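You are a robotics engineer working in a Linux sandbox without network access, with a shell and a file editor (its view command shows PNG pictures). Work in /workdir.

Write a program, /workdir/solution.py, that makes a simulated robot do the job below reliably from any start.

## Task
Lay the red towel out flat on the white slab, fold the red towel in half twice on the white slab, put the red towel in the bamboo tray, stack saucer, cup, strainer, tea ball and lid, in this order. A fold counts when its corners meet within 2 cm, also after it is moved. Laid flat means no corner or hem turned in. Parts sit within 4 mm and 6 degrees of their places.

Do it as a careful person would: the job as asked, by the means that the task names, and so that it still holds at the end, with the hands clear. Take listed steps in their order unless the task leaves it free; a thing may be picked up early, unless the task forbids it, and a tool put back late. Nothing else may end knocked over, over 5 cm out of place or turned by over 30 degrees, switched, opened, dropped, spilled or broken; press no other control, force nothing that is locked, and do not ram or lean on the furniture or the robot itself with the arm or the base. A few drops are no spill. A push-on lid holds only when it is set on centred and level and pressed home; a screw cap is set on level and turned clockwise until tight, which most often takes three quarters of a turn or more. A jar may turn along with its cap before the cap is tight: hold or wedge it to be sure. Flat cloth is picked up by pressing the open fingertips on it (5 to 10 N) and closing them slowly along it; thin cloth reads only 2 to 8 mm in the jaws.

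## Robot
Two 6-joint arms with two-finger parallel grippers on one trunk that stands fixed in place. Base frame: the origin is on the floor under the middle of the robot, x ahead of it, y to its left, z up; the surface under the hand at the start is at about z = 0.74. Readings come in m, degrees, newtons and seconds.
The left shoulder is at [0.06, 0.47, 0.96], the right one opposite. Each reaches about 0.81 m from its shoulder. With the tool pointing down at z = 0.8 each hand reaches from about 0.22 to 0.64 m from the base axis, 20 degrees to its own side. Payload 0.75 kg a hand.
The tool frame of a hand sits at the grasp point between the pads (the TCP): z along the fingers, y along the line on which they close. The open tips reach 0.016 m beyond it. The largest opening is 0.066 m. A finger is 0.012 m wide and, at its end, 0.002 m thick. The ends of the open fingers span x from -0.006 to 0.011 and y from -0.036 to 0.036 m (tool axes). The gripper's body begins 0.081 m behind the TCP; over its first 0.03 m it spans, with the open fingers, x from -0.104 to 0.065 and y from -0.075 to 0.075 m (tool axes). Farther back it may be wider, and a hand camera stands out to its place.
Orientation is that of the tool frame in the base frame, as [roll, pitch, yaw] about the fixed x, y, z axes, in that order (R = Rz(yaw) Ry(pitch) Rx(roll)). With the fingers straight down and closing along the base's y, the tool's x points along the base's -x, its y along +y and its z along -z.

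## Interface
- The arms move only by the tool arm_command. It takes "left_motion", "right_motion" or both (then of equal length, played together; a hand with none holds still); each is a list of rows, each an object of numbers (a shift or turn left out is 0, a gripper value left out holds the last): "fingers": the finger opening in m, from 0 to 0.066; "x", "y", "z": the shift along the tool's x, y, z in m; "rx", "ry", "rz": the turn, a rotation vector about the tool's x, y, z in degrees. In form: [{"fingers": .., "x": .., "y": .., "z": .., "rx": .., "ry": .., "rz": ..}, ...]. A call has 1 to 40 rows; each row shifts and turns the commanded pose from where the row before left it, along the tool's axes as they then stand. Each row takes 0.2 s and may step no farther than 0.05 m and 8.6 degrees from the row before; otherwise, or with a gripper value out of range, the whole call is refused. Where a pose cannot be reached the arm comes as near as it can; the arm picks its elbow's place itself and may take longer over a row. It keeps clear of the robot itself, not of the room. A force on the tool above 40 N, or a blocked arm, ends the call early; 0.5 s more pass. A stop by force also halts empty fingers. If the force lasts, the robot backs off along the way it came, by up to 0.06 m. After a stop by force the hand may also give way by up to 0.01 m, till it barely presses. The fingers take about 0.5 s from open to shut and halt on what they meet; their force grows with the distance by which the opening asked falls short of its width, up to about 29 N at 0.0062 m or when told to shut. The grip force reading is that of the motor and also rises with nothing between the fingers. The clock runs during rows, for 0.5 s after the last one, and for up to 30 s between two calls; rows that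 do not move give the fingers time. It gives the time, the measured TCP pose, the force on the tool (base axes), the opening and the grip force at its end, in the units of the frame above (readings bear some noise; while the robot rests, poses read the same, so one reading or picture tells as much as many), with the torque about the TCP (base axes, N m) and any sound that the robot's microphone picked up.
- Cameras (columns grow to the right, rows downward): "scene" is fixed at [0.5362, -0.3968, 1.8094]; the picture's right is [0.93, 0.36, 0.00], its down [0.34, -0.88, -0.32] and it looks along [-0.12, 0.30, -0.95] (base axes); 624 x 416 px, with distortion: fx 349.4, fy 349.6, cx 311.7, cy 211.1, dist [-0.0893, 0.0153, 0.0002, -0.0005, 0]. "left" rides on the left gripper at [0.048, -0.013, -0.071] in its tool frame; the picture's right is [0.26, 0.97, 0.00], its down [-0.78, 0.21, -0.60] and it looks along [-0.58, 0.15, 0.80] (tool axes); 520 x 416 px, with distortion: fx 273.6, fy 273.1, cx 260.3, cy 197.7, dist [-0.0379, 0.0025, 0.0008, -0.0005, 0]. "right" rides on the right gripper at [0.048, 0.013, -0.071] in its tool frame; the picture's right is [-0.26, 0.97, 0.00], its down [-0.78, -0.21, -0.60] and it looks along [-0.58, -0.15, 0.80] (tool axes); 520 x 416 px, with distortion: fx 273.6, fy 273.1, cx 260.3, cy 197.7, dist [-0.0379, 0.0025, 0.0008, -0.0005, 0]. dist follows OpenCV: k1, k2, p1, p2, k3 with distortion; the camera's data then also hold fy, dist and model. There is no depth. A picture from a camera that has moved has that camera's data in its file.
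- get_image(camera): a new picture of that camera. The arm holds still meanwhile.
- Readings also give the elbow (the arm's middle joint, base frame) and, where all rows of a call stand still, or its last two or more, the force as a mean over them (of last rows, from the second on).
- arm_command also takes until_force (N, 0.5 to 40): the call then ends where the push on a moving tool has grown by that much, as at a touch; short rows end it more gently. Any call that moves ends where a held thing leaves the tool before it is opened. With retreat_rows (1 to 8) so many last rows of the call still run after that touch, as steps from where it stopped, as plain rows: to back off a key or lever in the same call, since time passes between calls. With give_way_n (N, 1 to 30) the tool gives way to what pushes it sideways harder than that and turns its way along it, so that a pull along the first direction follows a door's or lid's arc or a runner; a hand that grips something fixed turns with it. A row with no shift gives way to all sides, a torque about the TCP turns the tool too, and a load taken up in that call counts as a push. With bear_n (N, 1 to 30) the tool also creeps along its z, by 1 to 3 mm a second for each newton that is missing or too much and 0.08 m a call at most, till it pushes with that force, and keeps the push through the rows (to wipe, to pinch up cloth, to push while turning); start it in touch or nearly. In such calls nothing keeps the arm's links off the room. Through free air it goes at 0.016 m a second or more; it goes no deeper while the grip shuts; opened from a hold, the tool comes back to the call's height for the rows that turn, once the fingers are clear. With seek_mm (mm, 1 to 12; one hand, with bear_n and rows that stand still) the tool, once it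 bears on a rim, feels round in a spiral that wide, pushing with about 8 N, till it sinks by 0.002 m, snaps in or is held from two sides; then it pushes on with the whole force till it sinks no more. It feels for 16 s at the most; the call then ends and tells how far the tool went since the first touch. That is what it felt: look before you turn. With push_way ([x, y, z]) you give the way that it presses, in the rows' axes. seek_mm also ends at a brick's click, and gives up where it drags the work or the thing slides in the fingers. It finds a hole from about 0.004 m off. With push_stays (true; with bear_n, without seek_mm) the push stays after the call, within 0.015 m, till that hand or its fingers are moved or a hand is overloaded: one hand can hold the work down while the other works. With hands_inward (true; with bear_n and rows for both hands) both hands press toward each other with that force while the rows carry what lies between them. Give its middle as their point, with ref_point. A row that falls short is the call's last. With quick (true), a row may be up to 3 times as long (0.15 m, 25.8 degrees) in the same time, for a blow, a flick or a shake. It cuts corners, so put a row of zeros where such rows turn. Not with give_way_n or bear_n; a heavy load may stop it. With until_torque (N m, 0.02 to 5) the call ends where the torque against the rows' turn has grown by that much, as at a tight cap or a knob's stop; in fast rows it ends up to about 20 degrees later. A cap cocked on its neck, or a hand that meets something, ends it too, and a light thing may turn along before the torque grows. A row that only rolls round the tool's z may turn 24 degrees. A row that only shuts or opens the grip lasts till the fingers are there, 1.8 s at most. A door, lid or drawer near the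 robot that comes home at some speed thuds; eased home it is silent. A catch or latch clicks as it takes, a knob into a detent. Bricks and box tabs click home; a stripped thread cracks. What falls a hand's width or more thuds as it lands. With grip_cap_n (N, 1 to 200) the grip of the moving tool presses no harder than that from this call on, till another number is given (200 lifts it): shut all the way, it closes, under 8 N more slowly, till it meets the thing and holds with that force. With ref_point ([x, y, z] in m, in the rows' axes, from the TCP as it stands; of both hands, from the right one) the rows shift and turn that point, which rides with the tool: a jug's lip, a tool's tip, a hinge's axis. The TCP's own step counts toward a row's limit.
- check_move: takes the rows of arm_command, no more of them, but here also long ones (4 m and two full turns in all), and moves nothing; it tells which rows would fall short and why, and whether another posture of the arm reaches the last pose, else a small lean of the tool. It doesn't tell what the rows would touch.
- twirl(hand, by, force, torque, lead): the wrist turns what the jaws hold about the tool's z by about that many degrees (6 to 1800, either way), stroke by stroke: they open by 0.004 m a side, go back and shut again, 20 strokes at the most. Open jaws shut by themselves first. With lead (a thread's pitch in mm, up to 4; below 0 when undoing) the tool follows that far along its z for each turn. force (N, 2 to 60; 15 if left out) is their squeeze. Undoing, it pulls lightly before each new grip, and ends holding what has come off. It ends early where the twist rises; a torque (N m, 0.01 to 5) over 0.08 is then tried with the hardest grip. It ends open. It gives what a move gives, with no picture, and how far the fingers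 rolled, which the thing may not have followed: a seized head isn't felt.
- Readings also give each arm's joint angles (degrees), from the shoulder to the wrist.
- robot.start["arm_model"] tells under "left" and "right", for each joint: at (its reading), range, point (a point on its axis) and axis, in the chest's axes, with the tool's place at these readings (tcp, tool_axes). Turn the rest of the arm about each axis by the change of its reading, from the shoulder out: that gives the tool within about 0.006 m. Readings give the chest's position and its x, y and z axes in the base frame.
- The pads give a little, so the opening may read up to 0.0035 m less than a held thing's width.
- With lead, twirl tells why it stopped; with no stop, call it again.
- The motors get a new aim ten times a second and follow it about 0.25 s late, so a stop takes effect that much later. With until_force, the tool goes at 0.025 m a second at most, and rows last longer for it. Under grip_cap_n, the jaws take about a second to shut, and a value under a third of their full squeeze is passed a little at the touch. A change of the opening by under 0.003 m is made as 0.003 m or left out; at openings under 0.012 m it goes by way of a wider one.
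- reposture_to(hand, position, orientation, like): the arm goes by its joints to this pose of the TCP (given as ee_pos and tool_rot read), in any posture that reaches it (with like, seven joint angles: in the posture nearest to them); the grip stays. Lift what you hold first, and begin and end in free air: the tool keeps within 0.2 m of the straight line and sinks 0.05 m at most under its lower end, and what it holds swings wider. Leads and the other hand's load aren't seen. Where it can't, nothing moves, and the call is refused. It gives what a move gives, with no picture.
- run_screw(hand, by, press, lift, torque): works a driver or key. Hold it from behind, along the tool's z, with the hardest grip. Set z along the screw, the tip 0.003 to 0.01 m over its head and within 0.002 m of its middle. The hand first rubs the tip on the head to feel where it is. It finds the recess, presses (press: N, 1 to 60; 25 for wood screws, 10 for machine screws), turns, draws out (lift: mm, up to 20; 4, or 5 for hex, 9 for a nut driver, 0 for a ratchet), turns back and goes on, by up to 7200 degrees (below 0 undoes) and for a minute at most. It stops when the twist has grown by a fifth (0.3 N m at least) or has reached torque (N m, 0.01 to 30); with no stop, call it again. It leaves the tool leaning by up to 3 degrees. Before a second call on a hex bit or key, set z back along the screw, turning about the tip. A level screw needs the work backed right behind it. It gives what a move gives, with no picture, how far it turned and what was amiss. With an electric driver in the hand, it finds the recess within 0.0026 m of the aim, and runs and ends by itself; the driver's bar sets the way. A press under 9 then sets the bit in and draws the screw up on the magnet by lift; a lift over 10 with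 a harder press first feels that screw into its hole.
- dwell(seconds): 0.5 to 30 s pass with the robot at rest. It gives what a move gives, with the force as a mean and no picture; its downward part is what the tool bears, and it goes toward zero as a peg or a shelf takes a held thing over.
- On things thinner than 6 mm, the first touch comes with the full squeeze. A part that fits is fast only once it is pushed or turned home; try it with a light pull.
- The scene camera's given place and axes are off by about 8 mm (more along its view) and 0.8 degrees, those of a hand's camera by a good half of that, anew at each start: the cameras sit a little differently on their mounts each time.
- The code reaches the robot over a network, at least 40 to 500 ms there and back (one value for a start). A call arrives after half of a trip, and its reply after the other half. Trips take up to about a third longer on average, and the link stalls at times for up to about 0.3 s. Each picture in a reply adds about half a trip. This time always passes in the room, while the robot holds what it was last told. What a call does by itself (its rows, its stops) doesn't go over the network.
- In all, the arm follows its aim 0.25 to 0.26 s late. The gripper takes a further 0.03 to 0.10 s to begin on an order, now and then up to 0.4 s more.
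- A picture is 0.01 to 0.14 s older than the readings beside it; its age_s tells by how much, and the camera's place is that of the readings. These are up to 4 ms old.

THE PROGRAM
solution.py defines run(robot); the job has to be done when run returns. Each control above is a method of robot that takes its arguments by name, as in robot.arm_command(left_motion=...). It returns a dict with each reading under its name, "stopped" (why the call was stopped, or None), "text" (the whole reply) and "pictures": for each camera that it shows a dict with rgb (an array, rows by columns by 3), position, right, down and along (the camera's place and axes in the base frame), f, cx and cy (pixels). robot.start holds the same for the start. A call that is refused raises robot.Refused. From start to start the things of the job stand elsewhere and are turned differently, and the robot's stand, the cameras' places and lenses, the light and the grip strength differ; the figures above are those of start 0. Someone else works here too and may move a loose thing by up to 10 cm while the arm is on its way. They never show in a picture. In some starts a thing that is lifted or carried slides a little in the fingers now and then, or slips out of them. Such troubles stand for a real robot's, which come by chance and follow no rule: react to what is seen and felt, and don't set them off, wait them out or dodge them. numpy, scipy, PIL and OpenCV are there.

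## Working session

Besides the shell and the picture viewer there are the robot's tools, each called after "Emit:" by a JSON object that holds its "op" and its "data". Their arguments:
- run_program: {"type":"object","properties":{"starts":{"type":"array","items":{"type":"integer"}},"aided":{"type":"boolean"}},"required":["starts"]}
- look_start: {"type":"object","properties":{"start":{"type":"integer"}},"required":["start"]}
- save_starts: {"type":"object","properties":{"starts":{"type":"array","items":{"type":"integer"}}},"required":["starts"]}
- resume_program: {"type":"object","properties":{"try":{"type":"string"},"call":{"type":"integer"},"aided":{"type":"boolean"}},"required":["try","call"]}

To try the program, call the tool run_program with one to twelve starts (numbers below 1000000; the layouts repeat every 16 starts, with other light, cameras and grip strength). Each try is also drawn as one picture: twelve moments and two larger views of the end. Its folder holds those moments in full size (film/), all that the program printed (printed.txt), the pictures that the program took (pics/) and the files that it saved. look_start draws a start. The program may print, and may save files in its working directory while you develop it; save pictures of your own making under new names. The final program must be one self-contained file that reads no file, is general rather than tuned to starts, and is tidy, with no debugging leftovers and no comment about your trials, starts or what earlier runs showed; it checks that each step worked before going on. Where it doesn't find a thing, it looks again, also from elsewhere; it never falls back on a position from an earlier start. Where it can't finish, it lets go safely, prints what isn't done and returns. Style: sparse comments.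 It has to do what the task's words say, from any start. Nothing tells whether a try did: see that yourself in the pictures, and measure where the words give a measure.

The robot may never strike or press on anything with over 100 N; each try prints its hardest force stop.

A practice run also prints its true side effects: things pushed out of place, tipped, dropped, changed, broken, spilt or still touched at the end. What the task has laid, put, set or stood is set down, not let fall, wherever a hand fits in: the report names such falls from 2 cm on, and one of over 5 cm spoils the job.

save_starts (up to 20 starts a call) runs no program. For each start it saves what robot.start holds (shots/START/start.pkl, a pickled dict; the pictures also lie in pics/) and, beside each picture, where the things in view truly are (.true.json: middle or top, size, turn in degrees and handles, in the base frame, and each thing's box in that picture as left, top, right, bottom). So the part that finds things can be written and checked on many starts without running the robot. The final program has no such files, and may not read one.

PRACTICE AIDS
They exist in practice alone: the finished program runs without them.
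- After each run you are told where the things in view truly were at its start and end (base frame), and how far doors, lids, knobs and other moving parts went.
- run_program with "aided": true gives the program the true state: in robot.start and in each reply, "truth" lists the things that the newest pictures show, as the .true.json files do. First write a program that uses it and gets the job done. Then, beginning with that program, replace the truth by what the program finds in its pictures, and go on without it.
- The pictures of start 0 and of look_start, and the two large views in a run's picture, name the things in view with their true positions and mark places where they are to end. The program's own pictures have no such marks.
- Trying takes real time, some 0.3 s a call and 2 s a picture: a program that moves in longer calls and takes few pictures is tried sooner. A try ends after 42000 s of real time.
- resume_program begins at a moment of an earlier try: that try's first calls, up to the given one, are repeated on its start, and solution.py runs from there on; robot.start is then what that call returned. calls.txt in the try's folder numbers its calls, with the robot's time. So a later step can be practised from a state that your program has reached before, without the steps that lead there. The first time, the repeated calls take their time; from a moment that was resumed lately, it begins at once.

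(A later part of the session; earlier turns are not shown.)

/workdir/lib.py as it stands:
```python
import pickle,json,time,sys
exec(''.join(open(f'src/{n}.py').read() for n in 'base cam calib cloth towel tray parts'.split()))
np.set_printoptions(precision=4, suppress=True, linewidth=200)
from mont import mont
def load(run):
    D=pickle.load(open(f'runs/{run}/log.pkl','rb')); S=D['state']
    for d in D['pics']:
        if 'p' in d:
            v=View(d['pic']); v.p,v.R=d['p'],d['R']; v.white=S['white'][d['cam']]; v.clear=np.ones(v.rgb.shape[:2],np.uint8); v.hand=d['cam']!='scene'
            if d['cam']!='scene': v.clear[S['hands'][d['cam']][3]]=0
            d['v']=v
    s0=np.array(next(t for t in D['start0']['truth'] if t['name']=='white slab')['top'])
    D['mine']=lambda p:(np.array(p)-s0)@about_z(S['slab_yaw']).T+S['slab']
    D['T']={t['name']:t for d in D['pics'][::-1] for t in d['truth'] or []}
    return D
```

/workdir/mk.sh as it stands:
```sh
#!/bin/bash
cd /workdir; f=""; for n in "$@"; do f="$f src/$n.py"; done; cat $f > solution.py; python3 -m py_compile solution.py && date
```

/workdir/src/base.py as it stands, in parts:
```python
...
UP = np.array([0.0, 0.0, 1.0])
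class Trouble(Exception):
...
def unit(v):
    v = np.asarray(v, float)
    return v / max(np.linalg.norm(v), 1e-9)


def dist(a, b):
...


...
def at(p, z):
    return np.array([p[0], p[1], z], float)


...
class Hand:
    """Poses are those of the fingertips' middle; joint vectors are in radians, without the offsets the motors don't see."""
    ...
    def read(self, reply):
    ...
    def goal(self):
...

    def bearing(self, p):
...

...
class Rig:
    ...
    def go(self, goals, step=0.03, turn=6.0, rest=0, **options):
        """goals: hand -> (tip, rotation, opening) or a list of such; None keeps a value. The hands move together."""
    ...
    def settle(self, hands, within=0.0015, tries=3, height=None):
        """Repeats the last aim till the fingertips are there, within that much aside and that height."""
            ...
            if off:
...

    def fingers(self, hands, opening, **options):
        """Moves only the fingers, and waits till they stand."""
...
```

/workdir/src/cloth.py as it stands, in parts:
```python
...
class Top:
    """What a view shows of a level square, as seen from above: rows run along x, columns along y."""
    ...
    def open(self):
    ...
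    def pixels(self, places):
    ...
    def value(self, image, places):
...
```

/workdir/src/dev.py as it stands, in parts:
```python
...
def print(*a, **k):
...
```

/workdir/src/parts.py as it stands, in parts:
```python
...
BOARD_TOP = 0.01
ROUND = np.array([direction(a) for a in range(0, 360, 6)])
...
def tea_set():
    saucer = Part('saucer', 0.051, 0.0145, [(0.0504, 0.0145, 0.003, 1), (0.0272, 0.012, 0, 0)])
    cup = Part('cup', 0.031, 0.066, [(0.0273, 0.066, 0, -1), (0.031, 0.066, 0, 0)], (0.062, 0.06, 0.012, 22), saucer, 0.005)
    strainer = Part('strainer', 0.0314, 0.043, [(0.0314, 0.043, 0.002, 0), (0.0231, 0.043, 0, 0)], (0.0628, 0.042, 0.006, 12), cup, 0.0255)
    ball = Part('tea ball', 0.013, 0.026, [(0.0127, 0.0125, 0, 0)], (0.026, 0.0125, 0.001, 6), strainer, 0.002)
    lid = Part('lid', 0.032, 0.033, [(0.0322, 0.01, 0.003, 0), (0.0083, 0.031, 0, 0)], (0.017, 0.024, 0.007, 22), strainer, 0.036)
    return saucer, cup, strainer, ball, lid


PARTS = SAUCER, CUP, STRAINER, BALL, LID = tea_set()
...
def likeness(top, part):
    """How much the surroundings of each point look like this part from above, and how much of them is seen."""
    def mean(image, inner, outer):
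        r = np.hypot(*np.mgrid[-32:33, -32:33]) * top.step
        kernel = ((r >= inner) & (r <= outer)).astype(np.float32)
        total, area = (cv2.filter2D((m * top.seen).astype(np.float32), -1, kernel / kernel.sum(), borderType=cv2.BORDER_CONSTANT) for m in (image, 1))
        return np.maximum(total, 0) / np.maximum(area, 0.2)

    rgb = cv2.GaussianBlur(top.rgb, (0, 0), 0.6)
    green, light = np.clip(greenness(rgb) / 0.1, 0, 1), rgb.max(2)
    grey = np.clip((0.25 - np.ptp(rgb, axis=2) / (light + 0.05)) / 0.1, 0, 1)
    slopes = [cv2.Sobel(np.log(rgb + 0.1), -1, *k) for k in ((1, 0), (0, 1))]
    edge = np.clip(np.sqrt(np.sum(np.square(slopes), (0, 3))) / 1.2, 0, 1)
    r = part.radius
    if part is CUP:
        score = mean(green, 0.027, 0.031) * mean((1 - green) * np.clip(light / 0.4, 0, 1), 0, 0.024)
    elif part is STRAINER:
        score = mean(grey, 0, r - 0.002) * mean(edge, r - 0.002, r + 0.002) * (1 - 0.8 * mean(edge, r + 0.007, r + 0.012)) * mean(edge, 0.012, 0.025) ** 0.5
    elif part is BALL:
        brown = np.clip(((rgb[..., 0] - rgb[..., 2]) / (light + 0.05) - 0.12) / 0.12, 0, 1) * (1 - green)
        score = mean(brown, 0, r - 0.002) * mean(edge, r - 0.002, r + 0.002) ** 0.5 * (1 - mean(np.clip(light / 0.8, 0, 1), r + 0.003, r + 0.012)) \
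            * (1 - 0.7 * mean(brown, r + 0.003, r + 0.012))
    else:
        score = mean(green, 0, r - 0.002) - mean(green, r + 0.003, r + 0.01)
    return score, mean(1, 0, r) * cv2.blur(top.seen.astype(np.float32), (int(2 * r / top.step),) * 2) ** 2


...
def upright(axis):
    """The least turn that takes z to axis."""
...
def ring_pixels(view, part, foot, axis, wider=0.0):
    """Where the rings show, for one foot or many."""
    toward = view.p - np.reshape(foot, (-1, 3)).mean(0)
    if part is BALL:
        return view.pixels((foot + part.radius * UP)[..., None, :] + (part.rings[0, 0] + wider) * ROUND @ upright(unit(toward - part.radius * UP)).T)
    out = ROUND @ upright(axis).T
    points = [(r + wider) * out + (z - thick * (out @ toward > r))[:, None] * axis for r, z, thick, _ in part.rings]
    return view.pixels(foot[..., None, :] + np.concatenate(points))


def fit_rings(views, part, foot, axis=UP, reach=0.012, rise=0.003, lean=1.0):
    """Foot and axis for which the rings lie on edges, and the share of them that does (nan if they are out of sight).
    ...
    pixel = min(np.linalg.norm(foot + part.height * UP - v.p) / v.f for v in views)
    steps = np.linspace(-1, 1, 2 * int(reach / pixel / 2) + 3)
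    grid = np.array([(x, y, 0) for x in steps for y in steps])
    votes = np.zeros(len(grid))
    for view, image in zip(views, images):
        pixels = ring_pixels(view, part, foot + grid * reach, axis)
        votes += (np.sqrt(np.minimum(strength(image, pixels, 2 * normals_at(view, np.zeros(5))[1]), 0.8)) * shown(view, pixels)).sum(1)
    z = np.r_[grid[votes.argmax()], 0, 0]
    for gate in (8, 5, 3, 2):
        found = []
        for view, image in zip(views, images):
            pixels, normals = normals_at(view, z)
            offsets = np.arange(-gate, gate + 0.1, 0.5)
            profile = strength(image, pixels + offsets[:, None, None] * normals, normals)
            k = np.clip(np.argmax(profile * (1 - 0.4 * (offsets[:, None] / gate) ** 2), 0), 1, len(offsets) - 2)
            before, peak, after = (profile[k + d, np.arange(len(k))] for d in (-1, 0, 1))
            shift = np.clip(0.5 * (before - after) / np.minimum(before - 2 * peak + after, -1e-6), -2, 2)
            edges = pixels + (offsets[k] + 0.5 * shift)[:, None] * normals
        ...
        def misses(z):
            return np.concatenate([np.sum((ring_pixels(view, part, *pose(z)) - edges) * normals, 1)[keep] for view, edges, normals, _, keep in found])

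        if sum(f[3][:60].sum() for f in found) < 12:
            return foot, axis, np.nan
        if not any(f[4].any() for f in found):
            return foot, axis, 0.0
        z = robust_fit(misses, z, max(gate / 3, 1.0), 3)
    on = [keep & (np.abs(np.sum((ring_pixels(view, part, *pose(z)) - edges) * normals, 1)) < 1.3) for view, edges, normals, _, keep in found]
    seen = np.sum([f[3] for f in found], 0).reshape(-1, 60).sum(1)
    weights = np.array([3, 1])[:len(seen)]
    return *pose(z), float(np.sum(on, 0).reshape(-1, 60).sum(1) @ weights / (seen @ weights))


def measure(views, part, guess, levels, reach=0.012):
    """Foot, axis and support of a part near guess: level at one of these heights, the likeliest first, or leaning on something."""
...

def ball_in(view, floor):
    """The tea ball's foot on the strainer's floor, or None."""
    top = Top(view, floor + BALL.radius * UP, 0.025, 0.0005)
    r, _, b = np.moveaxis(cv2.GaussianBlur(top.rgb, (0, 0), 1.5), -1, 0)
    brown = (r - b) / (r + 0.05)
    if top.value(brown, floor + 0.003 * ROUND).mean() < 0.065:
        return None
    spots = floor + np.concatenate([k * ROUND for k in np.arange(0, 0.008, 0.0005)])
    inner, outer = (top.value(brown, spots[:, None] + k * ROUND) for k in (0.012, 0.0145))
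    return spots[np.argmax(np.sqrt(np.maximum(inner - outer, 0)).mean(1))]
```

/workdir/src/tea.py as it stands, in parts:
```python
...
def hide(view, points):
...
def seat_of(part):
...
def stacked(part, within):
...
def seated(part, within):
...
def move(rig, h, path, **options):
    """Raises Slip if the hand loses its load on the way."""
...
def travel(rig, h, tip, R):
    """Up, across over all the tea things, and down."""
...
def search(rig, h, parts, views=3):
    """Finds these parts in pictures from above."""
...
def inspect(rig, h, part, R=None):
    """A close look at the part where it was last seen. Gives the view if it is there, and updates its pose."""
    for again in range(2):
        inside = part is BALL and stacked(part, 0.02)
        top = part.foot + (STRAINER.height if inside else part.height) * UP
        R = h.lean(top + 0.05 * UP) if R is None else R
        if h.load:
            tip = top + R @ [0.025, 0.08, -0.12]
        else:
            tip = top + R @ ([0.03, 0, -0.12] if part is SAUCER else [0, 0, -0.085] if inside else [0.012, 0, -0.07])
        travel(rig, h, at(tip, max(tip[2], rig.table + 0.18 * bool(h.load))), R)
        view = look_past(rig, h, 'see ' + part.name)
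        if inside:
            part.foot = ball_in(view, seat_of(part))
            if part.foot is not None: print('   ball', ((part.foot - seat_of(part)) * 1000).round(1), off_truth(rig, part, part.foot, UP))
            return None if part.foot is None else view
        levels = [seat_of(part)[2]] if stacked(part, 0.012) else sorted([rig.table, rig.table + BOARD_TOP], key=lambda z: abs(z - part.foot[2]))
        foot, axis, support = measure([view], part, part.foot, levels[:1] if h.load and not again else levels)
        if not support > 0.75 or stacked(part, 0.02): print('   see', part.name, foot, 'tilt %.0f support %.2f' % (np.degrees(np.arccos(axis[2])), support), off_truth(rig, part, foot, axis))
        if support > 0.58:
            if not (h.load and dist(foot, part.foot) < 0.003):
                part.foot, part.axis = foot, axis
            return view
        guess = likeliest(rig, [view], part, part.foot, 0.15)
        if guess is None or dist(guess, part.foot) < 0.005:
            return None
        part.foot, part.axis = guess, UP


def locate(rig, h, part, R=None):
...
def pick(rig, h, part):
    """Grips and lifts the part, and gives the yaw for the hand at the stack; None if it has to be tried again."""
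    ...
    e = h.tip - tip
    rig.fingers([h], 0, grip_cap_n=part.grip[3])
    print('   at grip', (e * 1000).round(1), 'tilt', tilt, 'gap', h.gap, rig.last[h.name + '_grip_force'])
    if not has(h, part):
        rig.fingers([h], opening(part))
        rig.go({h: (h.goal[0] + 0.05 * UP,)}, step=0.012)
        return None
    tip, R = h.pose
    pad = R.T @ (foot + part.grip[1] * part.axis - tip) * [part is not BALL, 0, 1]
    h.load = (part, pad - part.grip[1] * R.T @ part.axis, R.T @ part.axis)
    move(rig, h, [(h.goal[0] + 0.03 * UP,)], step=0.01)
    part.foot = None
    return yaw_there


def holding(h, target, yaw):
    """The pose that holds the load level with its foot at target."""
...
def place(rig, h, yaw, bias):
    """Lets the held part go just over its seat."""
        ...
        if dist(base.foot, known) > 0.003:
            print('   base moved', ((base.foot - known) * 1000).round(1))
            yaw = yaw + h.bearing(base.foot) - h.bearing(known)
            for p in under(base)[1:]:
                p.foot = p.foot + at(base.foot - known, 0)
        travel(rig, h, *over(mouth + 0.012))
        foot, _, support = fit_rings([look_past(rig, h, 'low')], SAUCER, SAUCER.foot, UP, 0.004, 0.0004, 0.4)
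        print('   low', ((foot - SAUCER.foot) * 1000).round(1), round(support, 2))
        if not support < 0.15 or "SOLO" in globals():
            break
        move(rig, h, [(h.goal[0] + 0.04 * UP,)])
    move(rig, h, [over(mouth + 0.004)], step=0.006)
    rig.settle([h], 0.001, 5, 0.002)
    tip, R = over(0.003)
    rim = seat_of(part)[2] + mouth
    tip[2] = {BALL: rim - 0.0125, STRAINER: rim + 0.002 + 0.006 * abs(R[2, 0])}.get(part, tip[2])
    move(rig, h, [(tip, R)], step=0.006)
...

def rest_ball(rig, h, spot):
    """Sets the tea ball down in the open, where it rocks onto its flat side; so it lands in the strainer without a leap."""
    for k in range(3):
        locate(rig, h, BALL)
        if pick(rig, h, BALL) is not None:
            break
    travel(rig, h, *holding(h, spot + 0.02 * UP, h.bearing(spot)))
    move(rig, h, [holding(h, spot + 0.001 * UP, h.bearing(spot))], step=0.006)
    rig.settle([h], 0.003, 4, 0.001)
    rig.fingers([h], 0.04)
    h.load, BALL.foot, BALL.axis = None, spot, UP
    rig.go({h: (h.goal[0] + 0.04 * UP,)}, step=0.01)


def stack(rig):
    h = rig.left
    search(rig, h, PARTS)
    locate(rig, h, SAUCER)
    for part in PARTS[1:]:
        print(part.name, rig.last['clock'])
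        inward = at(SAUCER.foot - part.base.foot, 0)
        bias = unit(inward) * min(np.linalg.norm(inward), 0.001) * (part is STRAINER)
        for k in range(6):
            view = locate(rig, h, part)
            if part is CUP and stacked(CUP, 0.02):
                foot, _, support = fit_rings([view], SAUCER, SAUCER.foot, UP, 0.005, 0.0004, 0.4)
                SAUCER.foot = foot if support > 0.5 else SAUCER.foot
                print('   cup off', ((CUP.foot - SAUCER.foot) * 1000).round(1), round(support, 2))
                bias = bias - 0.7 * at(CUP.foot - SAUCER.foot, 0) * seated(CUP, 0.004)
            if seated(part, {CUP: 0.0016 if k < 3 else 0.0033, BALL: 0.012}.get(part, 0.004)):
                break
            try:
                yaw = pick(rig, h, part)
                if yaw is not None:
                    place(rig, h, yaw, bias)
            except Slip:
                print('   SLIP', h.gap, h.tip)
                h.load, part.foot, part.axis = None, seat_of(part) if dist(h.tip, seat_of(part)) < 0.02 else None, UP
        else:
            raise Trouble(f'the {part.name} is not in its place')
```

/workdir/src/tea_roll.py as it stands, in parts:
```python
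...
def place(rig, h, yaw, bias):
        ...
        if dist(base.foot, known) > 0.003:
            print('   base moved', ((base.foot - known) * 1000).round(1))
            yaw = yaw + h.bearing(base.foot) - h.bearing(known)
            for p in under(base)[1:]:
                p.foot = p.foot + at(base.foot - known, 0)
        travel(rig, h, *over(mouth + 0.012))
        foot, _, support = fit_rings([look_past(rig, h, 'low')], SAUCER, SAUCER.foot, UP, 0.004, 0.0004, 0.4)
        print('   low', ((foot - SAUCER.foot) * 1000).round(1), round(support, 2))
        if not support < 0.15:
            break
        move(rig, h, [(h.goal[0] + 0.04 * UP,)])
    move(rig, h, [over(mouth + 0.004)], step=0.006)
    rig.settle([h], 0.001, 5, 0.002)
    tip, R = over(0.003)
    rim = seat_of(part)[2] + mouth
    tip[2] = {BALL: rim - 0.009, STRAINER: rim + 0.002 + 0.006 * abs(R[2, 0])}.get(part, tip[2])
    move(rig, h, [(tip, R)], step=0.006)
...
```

Emit:
{"op": "run_program", "data": {"starts": [1,2,3,4,6,10], "aided": true}}

```text
start 1: the program crashed; ended at 84 s after 58 calls; force stops 0; side effects: none; picture: runs/069_start1/film.png
truly, at the start (base frame, m): red towel middle [0.51, 0.071, 0.762], its own corners [[0.546, 0.179, 0.742], [0.462, 0.063, 0.741], [0.536, -0.044, 0.741], [0.604, 0.169, 0.741]], 24% lying open; white slab top [0.448, -0.02, 0.74], turned -90.0 degrees; towel tray top [0.408, -0.339, 0.746], turned -89.0 degrees; green saucer middle [0.306, 0.364, 0.757], turned -4.0 degrees; green tea cup middle [0.402, 0.37, 0.783], turned -92.0 degrees; tea strainer middle [0.427, 0.254, 0.771], turned -108.0 degrees; pressed tea ball middle [0.512, 0.271, 0.762], turned -94.0 degrees; green cup lid middle [0.548, 0.386, 0.766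], turned 112.0 degrees; tea board middle [0.402, 0.323, 0.747], turned -92.0 degrees; bamboo tray middle [0.408, -0.339, 0.751], turned -89.0 degrees
truly, at the end (base frame, m): red towel middle [0.51, 0.071, 0.762], its own corners [[0.546, 0.179, 0.742], [0.462, 0.063, 0.741], [0.536, -0.044, 0.741], [0.604, 0.169, 0.741]], 24% lying open; white slab top [0.448, -0.02, 0.74], turned -90.0 degrees; towel tray top [0.408, -0.339, 0.746], turned -89.0 degrees; green saucer middle [0.306, 0.364, 0.757], turned -4.0 degrees; green tea cup middle [0.402, 0.37, 0.783], turned -92.0 degrees; tea strainer middle [0.427, 0.254, 0.771], turned -108.0 degrees; pressed tea ball middle [0.338, 0.277, 0.76], turned -91.0 degrees; green cup lid middle [0.548, 0.386, 0.766], turned 112.0 degrees; tea board middle [0.402, 0.323, 0.747], turned -92.0 degrees; bamboo tray middle [0.408, -0.339, 0.751], turned -89.0 degrees
Traceback (most recent call last):
  File "solution.py", line 672, in run
    try: job(rig)
         ~~~^^^^^
  File "solution.py", line 1199, in job
    place(rig, h, yaw, np.zeros(3))
    ~~~~~^^^^^^^^^^^^^^^^^^^^^^^^^^
  File "solution.py", line 1107, in place
    part = h.load[0]
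           ~~~~~~^^^
TypeError: 'NoneType' object is not subscriptable

start 2: the program ran to its end; ended at 89 s after 67 calls; force stops 0; side effects: none; picture: runs/069_start2/film.png
truly, at the start (base frame, m): red towel middle [0.595, 0.174, 0.762], its own corners [[0.614, 0.284, 0.742], [0.545, 0.157, 0.741], [0.584, 0.044, 0.741], [0.68, 0.236, 0.741]], 23% lying open; white slab top [0.448, 0.03, 0.74], turned -90.0 degrees; towel tray top [0.466, -0.365, 0.746], turned -78.0 degrees; green saucer middle [0.314, 0.348, 0.757], turned -168.0 degrees; green tea cup middle [0.676, 0.348, 0.773], turned 108.0 degrees; tea strainer middle [0.435, 0.305, 0.771], turned 163.0 degrees; pressed tea ball middle [0.535, 0.327, 0.762], turned -91.0 degrees; green cup lid middle [0.483, 0.446, 0.766], turned 3.0 degrees; tea board middle [0.423, 0.375, 0.747], turned -90.0 degrees; bamboo tray middle [0.466, -0.365, 0.751], turned -78.0 degrees
truly, at the end (base frame, m): red towel middle [0.595, 0.174, 0.762], its own corners [[0.614, 0.284, 0.742], [0.545, 0.157, 0.741], [0.584, 0.044, 0.741], [0.68, 0.236, 0.741]], 23% lying open; white slab top [0.448, 0.03, 0.74], turned -90.0 degrees; towel tray top [0.466, -0.365, 0.746], turned -78.0 degrees; green saucer middle [0.314, 0.348, 0.757], turned -168.0 degrees; green tea cup middle [0.676, 0.348, 0.773], turned 108.0 degrees; tea strainer middle [0.435, 0.305, 0.771], turned 163.0 degrees; pressed tea ball middle [0.434, 0.305, 0.764], turned -57.0 degrees; green cup lid middle [0.483, 0.446, 0.766], turned 3.0 degrees; tea board middle [0.423, 0.375, 0.747], turned -90.0 degrees; bamboo tray middle [0.466, -0.365, 0.751], turned -78.0 degrees
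RESULT [(13, -91.0, ''), (25, -85.0, ''), (28, -76.0, ''), (28, -76.0, (-4, 2, 56)), (28, -76.0, (-4, 3, 18)), (25, -57.0, (-1, 0, -7))]

start 3: the program crashed; ended at 69 s after 47 calls; force stops 0; side effects: none; picture: runs/069_start3/film.png
truly, at the start (base frame, m): red towel middle [0.507, 0.099, 0.762], its own corners [[0.529, 0.206, 0.741], [0.463, 0.086, 0.741], [0.537, -0.018, 0.741], [0.594, 0.161, 0.741]], 22% lying open; white slab top [0.448, -0.02, 0.74], turned -90.0 degrees; towel tray top [0.44, -0.411, 0.746], turned -95.0 degrees; green saucer middle [0.344, 0.3, 0.757], turned -163.0 degrees; green tea cup middle [0.472, 0.354, 0.783], turned -87.0 degrees; tea strainer middle [0.499, 0.272, 0.771], turned 15.0 degrees; pressed tea ball middle [0.59, 0.265, 0.762], turned -89.0 degrees; green cup lid middle [0.71, 0.282, 0.756], turned -15.0 degrees; tea board middle [0.476, 0.307, 0.747], turned -87.0 degrees
truly, at the end (base frame, m): red towel middle [0.507, 0.099, 0.762], its own corners [[0.529, 0.206, 0.741], [0.463, 0.086, 0.741], [0.537, -0.018, 0.741], [0.594, 0.161, 0.741]], 22% lying open; white slab top [0.448, -0.02, 0.74], turned -90.0 degrees; towel tray top [0.44, -0.411, 0.746], turned -95.0 degrees; green saucer middle [0.344, 0.3, 0.757], turned -163.0 degrees; green tea cup middle [0.472, 0.354, 0.783], turned -87.0 degrees; tea strainer middle [0.499, 0.272, 0.771], turned 15.0 degrees; pressed tea ball middle [0.42, 0.256, 0.761], turned -95.0 degrees; green cup lid middle [0.71, 0.282, 0.756], turned -15.0 degrees; tea board middle [0.476, 0.307, 0.747], turned -87.0 degrees; bamboo tray middle [0.44, -0.411, 0.751], turned -95.0 degrees
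Traceback (most recent call last):
  File "solution.py", line 672, in run
    try: job(rig)
         ~~~^^^^^
  File "solution.py", line 1199, in job
    place(rig, h, yaw, np.zeros(3))
    ~~~~~^^^^^^^^^^^^^^^^^^^^^^^^^^
  File "solution.py", line 1107, in place
    part = h.load[0]
           ~~~~~~^^^
TypeError: 'NoneType' object is not subscriptable

start 4: the program ran to its end; ended at 117 s after 79 calls; force stops 2, the hardest at 41 N; side effects: none; picture: runs/069_start4/film.png
truly, at the start (base frame, m): red towel middle [0.569, 0.129, 0.764], its own corners [[0.626, 0.22, 0.741], [0.52, 0.125, 0.741], [0.514, 0.022, 0.741], [0.688, 0.154, 0.741]], 22% lying open; white slab top [0.448, 0.03, 0.74], turned -90.0 degrees; towel tray top [0.437, -0.258, 0.746], turned -76.0 degrees; green saucer middle [0.302, 0.361, 0.757], turned 94.0 degrees; green tea cup middle [0.408, 0.405, 0.783], turned -88.0 degrees; tea strainer middle [0.439, 0.311, 0.771], turned -88.0 degrees; pressed tea ball middle [0.526, 0.315, 0.762], turned -89.0 degrees; green cup lid middle [0.678, 0.369, 0.756], turned -109.0 degrees; tea board middle [0.412, 0.358, 0.747], turned -88.0 degrees; bamboo tray middle [0.437, -0.258, 0.751], turned -76.0 degrees
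truly, at the end (base frame, m): red towel middle [0.569, 0.129, 0.764], its own corners [[0.626, 0.22, 0.741], [0.52, 0.125, 0.741], [0.514, 0.022, 0.741], [0.688, 0.154, 0.741]], 22% lying open; white slab top [0.448, 0.03, 0.74], turned -90.0 degrees; towel tray top [0.437, -0.258, 0.746], turned -76.0 degrees; green saucer middle [0.302, 0.361, 0.757], turned 94.0 degrees; green tea cup middle [0.404, 0.402, 0.783], turned -65.0 degrees; tea strainer middle [0.508, 0.378, 0.771], turned -88.0 degrees; pressed tea ball middle [0.412, 0.392, 0.77], turned -11.0 degrees; green cup lid middle [0.678, 0.369, 0.756], turned -109.0 degrees; tea board middle [0.412, 0.358, 0.747], turned -88.0 degrees; bamboo tray middle [0.437, -0.258, 0.751], turned -76.0 degrees
RESULT [(13, -89.0, ''), (25, -94.0, ''), (26, -88.0, ''), (26, -87.0, ''), (25, -77.0, ''), (106, -12.0, ''), (100, -11.0, '')]

start 6: the program ran to its end; ended at 122 s after 70 calls; force stops 0; side effects: none; picture: runs/069_start6/film.png
truly, at the start (base frame, m): red towel middle [0.565, 0.076, 0.762], its own corners [[0.61, 0.183, 0.741], [0.508, 0.082, 0.742], [0.561, -0.024, 0.741], [0.677, 0.101, 0.749]], 19% lying open; white slab top [0.498, -0.02, 0.74], turned -90.0 degrees; towel tray top [0.459, -0.415, 0.746], turned -82.0 degrees; green saucer middle [0.325, 0.243, 0.757], turned 113.0 degrees; green tea cup middle [0.451, 0.369, 0.783], turned -90.0 degrees; tea strainer middle [0.469, 0.25, 0.771], turned -160.0 degrees; pressed tea ball middle [0.565, 0.274, 0.762], turned -92.0 degrees; green cup lid middle [0.586, 0.392, 0.766], turned -164.0 degrees; tea board middle [0.453, 0.322, 0.747], turned -90.0 degrees
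truly, at the end (base frame, m): red towel middle [0.565, 0.076, 0.762], its own corners [[0.61, 0.183, 0.741], [0.508, 0.082, 0.742], [0.561, -0.024, 0.741], [0.677, 0.101, 0.749]], 19% lying open; white slab top [0.498, -0.02, 0.74], turned -90.0 degrees; towel tray top [0.459, -0.415, 0.746], turned -82.0 degrees; green saucer middle [0.325, 0.243, 0.757], turned 113.0 degrees; green tea cup middle [0.454, 0.369, 0.783], turned -88.0 degrees; tea strainer middle [0.469, 0.25, 0.771], turned -161.0 degrees; pressed tea ball middle [0.467, 0.252, 0.764], turned -86.0 degrees; green cup lid middle [0.586, 0.392, 0.766], turned -164.0 degrees; tea board middle [0.453, 0.322, 0.747], turned -90.0 degrees; bamboo tray middle [0.459, -0.415, 0.751], turned -82.0 degrees
RESULT [(13, -92.0, ''), (25, -92.0, ''), (27, -92.0, ''), (26, -93.0, (-1, 1, 55)), (26, -92.0, (-2, 2, 18)), (25, -86.0, (-2, 2, -7))]

start 10: the program ran to its end; ended at 95 s after 66 calls; force stops 0; side effects: none; picture: runs/069_start10/film.png
truly, at the start (base frame, m): red towel middle [0.554, 0.105, 0.76], its own corners [[0.548, 0.225, 0.74], [0.489, 0.09, 0.741], [0.607, 0.009, 0.741], [0.583, 0.228, 0.741]], 27% lying open; white slab top [0.448, -0.02, 0.74], turned -90.0 degrees; towel tray top [0.421, -0.305, 0.746], turned -81.0 degrees; green saucer middle [0.315, 0.262, 0.758], turned -87.0 degrees; green tea cup middle [0.4, 0.342, 0.783], turned -87.0 degrees; tea strainer middle [0.49, 0.325, 0.772], turned -34.0 degrees; pressed tea ball middle [0.52, 0.254, 0.763], turned -97.0 degrees; green cup lid middle [0.747, 0.298, 0.756], turned -51.0 degrees; tea board middle [0.405, 0.295, 0.748], turned -87.0 degrees; bamboo tray middle [0.421, -0.305, 0.751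], turned -81.0 degrees
truly, at the end (base frame, m): red towel middle [0.554, 0.105, 0.76], its own corners [[0.548, 0.225, 0.74], [0.489, 0.089, 0.741], [0.607, 0.009, 0.741], [0.584, 0.228, 0.741]], 27% lying open; white slab top [0.448, -0.02, 0.74], turned -90.0 degrees; towel tray top [0.421, -0.305, 0.746], turned -81.0 degrees; green saucer middle [0.315, 0.263, 0.758], turned -87.0 degrees; green tea cup middle [0.4, 0.342, 0.783], turned -87.0 degrees; tea strainer middle [0.491, 0.325, 0.772], turned -33.0 degrees; pressed tea ball middle [0.494, 0.325, 0.764], turned -68.0 degrees; green cup lid middle [0.747, 0.298, 0.756], turned -51.0 degrees; tea board middle [0.405, 0.295, 0.748], turned -87.0 degrees; bamboo tray middle [0.421, -0.305, 0.751], turned -81.0 degrees
RESULT [(12, -97.0, ''), (25, -82.0, ''), (36, -67.0, ''), (36, -67.0, (4, 1, 44)), (36, -67.0, (5, 0, 10)), (32, -68.0, (3, 0, -8))]
```

```bash
cd /workdir; for s in 1 3 4 2 10; do echo == $s; cat runs/069_start$s/mine.txt | cut -c1-220; done; python3 z.py "see,above,low" 069_start4
```

```text
== 1
   at grip [ 1.4  0.  -0.9] tilt 0 gap 0.0233 4.5
   see tea ball [0.3261 0.3018 0.7584] tilt 0 support 0.62 T[-1.5 -0.6  1.8] t25
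   at grip [-1.2 -0.2  0.1] tilt 0 gap 0.0199 4.9
== 3
   at grip [-1.   0.  -0.5] tilt 0 gap 0.0248 7.6
   above [0.1 1.8 0.1] 0.47
== 4
   at grip [ 0.2  1.3 -0.4] tilt 0 gap 0.0247 7.1
   see tea ball [0.3628 0.307  0.7528] tilt 0 support 0.75 T[-2.4 -0.1  1.7] t25
   at grip [0.4 1.4 0. ] tilt 0 gap 0.0247 5.6
   see strainer [0.4553 0.3187 0.7533] tilt 0 support 0.13 T[-51.8 -58.5   0.6] t0
   spot strainer [(array([0.4098, 0.4044, 0.7531]), 0.5824604630470276)]
   see strainer [0.415  0.3904 0.7436] tilt 0 support 0.70 T[-92.1  13.3  -9. ] t0
   base moved [-22.8  80.   -9.6]
   low [2.7 4.2 0. ] 0.04
!! call not played 90.8 stopped in row 2 (left hand): the force on the tool passed its limit at 40 N (the readings are from after the stop); the commanded pose is now the measured one []
!! call not played 101.3 stopped in row 2 (left hand): the force on the tool passed its limit at 41 N (the readings are from after the stop); the commanded pose is now the measured one []
   down [ 1.3 -2.  20.2] [-0.8  0.3  5.5]
   ball [-2.4  0.8  0. ] T[ 1.5  0.  -4.9] t100
RESULT [(13, -89.0, ''), (25, -94.0, ''), (26, -88.0, ''), (26, -87.0, ''), (25, -77.0, ''), (106, -12.0, ''), (100, -11.0, '')]
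== 2
   at grip [ 0.5  1.1 -0.4] tilt 0 gap 0.0249 5.1
   at grip [0.9 0.1 0.6] tilt 0 gap 0.0244 5.1
   see strainer [0.4333 0.3031 0.7492] tilt 0 support 0.96 T[ 0.2 -0.2  0.5] t0
   low [ 4.7 -1.8  0. ] 0.08
   down [-0.6  0.6 16.1] [-2.   0.5 -4.5]
   ball [-0.9 -0.4  0. ] T[ 0.2 -0.4  1.1] t25
RESULT [(13, -91.0, ''), (25, -85.0, ''), (28, -76.0, ''), (28, -76.0, (-4, 2, 56)), (28, -76.0, (-4, 3, 18)), (25, -57.0, (-1, 0, -7))]
== 10
   at grip [-0.3  0.6 -0.7] tilt 0 gap 0.0245 6.6
   at grip [ 0.4 -0.6  0.2] tilt 0 gap 0.0241 5.6
   see strainer [0.4952 0.3234 0.756 ] tilt 0 support 0.96 T[-2.2 -0.4  1.2] t0
   low [ 1.7 -2.  -0. ] 0.08
   down [ 0.9  0.3 17.8] [ 0.9 -1.   2.2]
   ball [2.  0.2 0. ] T[-2.6 -0.8  2.4] t32
RESULT [(12, -97.0, ''), (25, -82.0, ''), (36, -67.0, ''), (36, -67.0, (4, 1, 44)), (36, -67.0, (5, 0, 10)), (32, -68.0, (3, 0, -8))]
```

View /workdir/v/m.png

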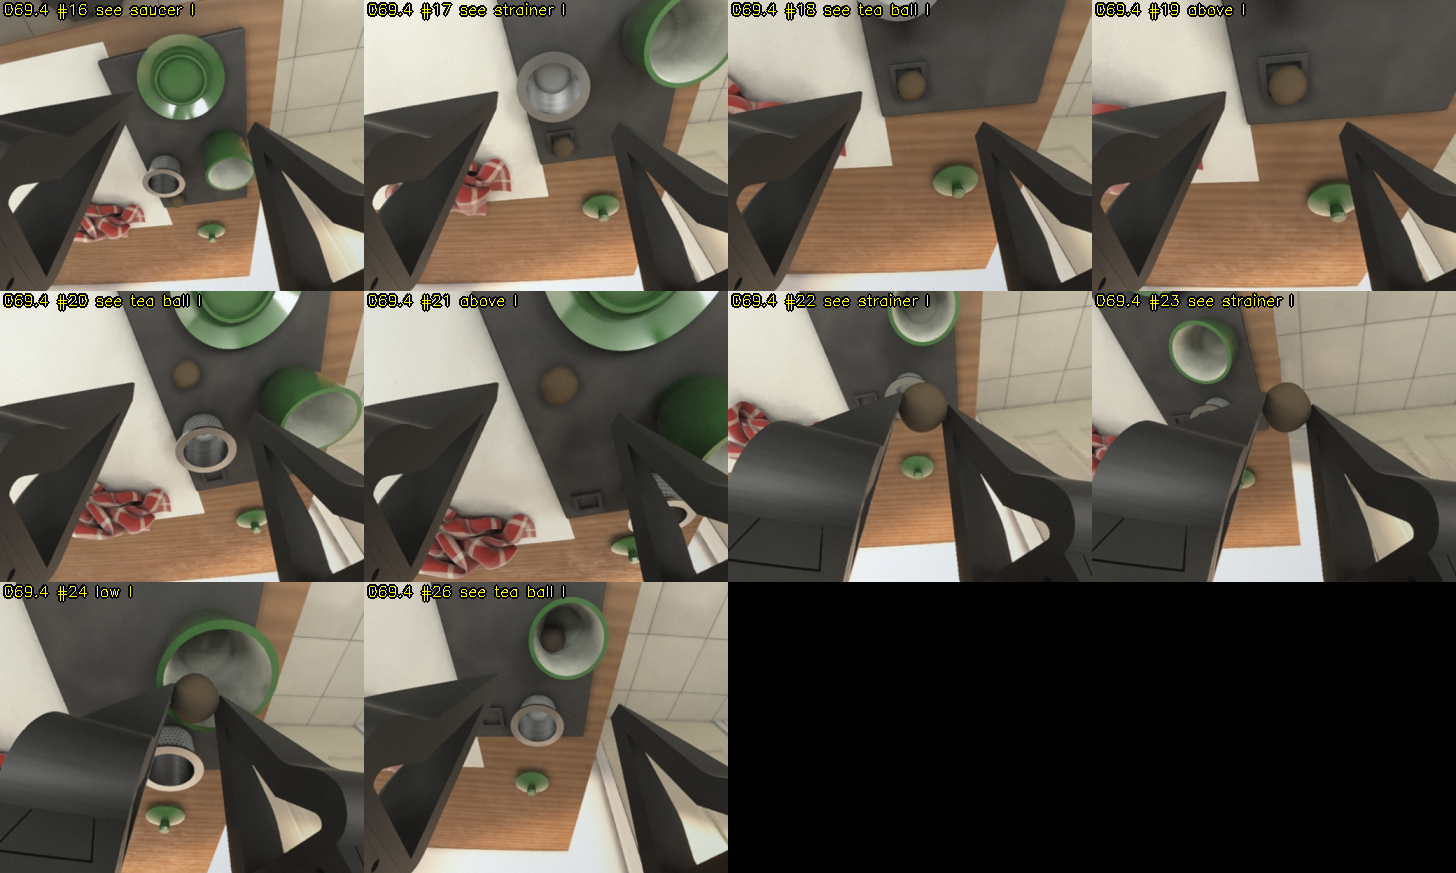

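```bash
cd /workdir && python3 - <<'E'
s=open('src/parts.py').read()
s=s.replace("[(0.0127, 0.0125, 0, 0)], (0.026, 0.0125, 0.001, 6)","[(0.0123, 0.0113, 0, 0)], (0.026, 0.0113, 0.002, 6)")
s=s.replace("return view.pixels((foot + part.radius * UP)[..., None, :] + (part.rings[0, 0] + wider) * ROUND @ upright(unit(toward - part.radius * UP)).T)",
"return view.pixels((foot + part.rings[0, 1] * UP)[..., None, :] + (part.rings[0, 0] + wider) * ROUND @ upright(unit(toward - part.rings[0, 1] * UP)).T)")
s=s.replace("    for gate in (8, 5, 3, 2):\n        found = []","    for gate in (8, 5, 4) if part is BALL else (8, 5, 3, 2):\n        found = []")
s=s.replace("* normals, 1)) < 1.3) for view","* normals, 1)) < 0.65 * gate) for view")
s=s.replace("top = Top(view, floor + BALL.radius * UP, 0.025, 0.0005)","top = Top(view, floor + BALL.rings[0, 1] * UP, 0.025, 0.0005)")
open('src/parts.py','w').write(s)
E
cat > t8.py <<'E'
exec(open('lib.py').read())
import glob,os
for r in sorted(glob.glob('runs/069_*')):
    r=os.path.basename(r);D=load(r);out=[];tb=D['state']['table']
    for i,p in enumerate(D['pics']):
        T={x['name']:x for x in (p['truth'] or [])}
        b=T.get('pressed tea ball')
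        if not b or p['cam']!='left' or not p['tag'] or p['tag']=='over': continue
        c=D['mine'](b['centre'])
        if p['gap']['left']>0.05 and p['tag'] in('see tea ball','above') and c[2]<tb+0.0235:
            f,_,s=fit_rings([p['v']],BALL,at(c,tb+0.01)+[0.003,-0.002,0],UP,0.008,0.0004,0.4)
            out.append((p['tag'][:3],b['tilt'],((f+0.0113*UP-c)*1000).round(1).tolist(),round(s,2)))
        elif p['gap']['left']<0.03 and p['tag'][:3] in('see','low'):
            v=p['v'];g=p['gap']['left']
            h=Hand('left',D['start']);h.offset,h.shift=D['state']['hands']['left'][:2];h.q=p['q']['left'];tip,R=h.pose
            exec(open('src/tea.py').read().split('def look_past')[0])
            ends = np.array([[(x, y, z) for x in xs for y in (-0.001, thick)] for xs, thick, z in (((-0.007, 0.007), 0.003, 0.001), ((-0.028, 0.024), 0.034, -0.07))])
            v.clear[:]=1
            for side in (-1, 1): hide(v, tip + (np.linspace(*ends, 15).reshape(-1, 3) + [0, g / 2, 0]) * [1, side, 1] @ R.T)
            g0=tip+(0.002-0.0113)*UP
            f,_,s=fit_rings([v],BALL,g0,UP,0.004,0.0015,0.2)
            out.append(('HAND',(R.T@(c-tip)*1000).round(1).tolist(),(R.T@(f+0.0113*UP-tip)*1000).round(1).tolist(),round(s,2)))
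    print(r)
    for o in out: print('   ',o)
E
python3 t8.py
```

```text
069_start1
    ('see', 13, [-2.1, 0.4, -0.6], 0.97)
    ('abo', 13, [-2.6, 0.3, -0.3], 0.95)
    ('see', 25, [-0.9, -0.4, 0.3], 0.88)
    ('abo', 25, [-1.9, -0.7, 0.5], 0.85)
069_start10
    ('see', 12, [-0.7, -1.4, -1.4], 0.88)
    ('abo', 12, [-1.2, -1.9, -1.5], 0.88)
    ('see', 25, [-1.2, -1.5, 0.4], 0.97)
    ('abo', 25, [-0.7, -2.0, 0.6], 0.87)
    ('HAND', [-6.7, 2.9, 0.8], [-2.6, -0.0, -3.7], 0.91)
    ('HAND', [-4.3, 2.4, 0.6], [-2.8, 0.0, -3.7], 0.79)
069_start2
    ('see', 13, [-1.5, 0.1, -0.5], 1.0)
    ('abo', 13, [-1.6, 0.2, -0.2], 0.93)
    ('see', 25, [0.2, 0.1, 0.2], 1.0)
    ('abo', 25, [-0.6, -0.2, 0.5], 0.97)
    ('HAND', [5.1, 0.2, -8.7], [-0.9, 1.7, -2.3], 0.46)
    ('HAND', [4.3, 1.2, -8.8], [4.1, 0.5, -2.2], 0.75)
069_start3
    ('see', 13, [-0.2, -1.2, -0.4], 1.0)
    ('abo', 13, [-0.4, -0.8, -0.1], 0.85)
    ('see', 25, [-1.2, -0.0, 0.2], 1.0)
    ('abo', 25, [-1.3, -0.2, 0.6], 0.87)
069_start4
    ('see', 13, [-0.9, -0.6, -0.5], 1.0)
    ('abo', 13, [-1.2, -0.3, -0.2], 0.83)
    ('see', 25, [-1.5, 0.3, 0.2], 0.92)
    ('abo', 25, [-0.9, 0.2, 0.4], 0.98)
    ('HAND', [-1.9, 0.3, -0.8], [2.0, -1.5, -5.2], 0.96)
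    ('HAND', [-1.3, 0.3, -1.0], [1.9, -1.5, -5.1], 1.0)
    ('HAND', [-1.2, 0.1, -1.3], [2.1, -1.4, -5.3], 1.0)
069_start6
    ('see', 13, [-1.5, -1.0, -0.5], 0.95)
    ('abo', 13, [-1.4, -1.2, -0.2], 0.92)
    ('see', 25, [-1.2, -0.9, 0.2], 0.95)
    ('abo', 25, [-1.4, -0.9, 0.4], 0.88)
    ('HAND', [3.1, 1.4, -9.2], [-3.3, 1.3, -2.4], 0.47)
    ('HAND', [2.4, 1.1, -8.5], [1.7, 1.0, -1.0], 0.69)
```

```bash
cd /workdir && python3 - <<'E'
s=open('src/parts.py').read()
s=s.replace("def ball_in(","""def on_board(view, foot):
    top = Top(view, foot, 0.035, 0.002)
    r, _, b = np.moveaxis(top.rgb, -1, 0)
    ring = foot + np.concatenate([0.022 * ROUND, 0.03 * ROUND])
    return top.value((r < 0.6) & (r - b < 0.2 * r + 0.01) & top.seen, ring).sum() > 0.4 * top.value(top.seen, ring).sum()


def ball_in(""")
open('src/parts.py','w').write(s)
s=open('src/tea.py').read()
s=s.replace("""        foot, axis, support = measure(""","""        if part is BALL:
            levels = [rig.table + BOARD_TOP * on_board(view, part.foot)]
        foot, axis, support = measure(""")
s=s.replace("pad = R.T @ (foot + part.grip[1] * part.axis - tip) * [part is not BALL, 0, 1]","pad = R.T @ (foot + part.grip[1] * part.axis - tip) * [1, 0, 1]")
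s=s.replace('        if not support < 0.15 or "SOLO" in globals():','        if not support < 0.15:')
a=s.index('def rest_ball(')
s=s[:a]+'''def rest_ball(rig, h, spot):
    """Sets the tea ball down in the open, where it rocks onto its flat side. So it lands in the strainer without a leap."""
    travel(rig, h, *holding(h, spot + 0.02 * UP, h.bearing(spot)))
    move(rig, h, [holding(h, spot + 0.001 * UP, h.bearing(spot))], step=0.006)
    rig.settle([h], 0.003, 4, 0.001)
    rig.fingers([h], 0.04)
    h.load, BALL.foot = None, spot
    rig.go({h: (h.goal[0] + 0.04 * UP,)}, step=0.01)


def stack(rig):
    h = rig.left
    search(rig, h, PARTS)
    locate(rig, h, SAUCER)
    vacant = []
    for part in PARTS[1:]:
        print(part.name, rig.last['clock'])
        inward = at(SAUCER.foot - part.base.foot, 0)
        bias = unit(inward) * min(np.linalg.norm(inward), 0.001) * (part is STRAINER)
        for k in range(8):
            view = locate(rig, h, part)
            if part is CUP and stacked(CUP, 0.02):
                foot, _, support = fit_rings([view], SAUCER, SAUCER.foot, UP, 0.005, 0.0004, 0.4)
                SAUCER.foot = foot if support > 0.5 else SAUCER.foot
                print('   cup off', ((CUP.foot - SAUCER.foot) * 1000).round(1), round(support, 2))
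                bias = bias - 0.7 * at(CUP.foot - SAUCER.foot, 0) * seated(CUP, 0.004)
            if seated(part, {CUP: 0.0016 if k < 3 else 0.0033, BALL: 0.012}.get(part, 0.004)):
                break
            vacant += [part.foot] * (part in (CUP, STRAINER))
            try:
                yaw = pick(rig, h, part)
                spots = [p for p in vacant if all(q.foot is None or dist(p, q.foot) > q.radius + 0.04 for q in PARTS)]
                if yaw is not None and part is BALL and spots:
                    vacant = []
                    rest_ball(rig, h, min(spots, key=lambda p: dist(p, h.shoulder)))
                elif yaw is not None:
                    place(rig, h, yaw, bias)
            except Slip:
                print('   SLIP', h.gap, h.tip)
                h.load, part.foot, part.axis = None, seat_of(part) if dist(h.tip, seat_of(part)) < 0.02 else None, UP
        else:
            raise Trouble(f'the {part.name} is not in its place')
'''
open('src/tea.py','w').write(s)
E
./mk.sh base cam calib cloth dev parts tea e35
```

```text
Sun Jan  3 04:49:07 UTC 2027
```

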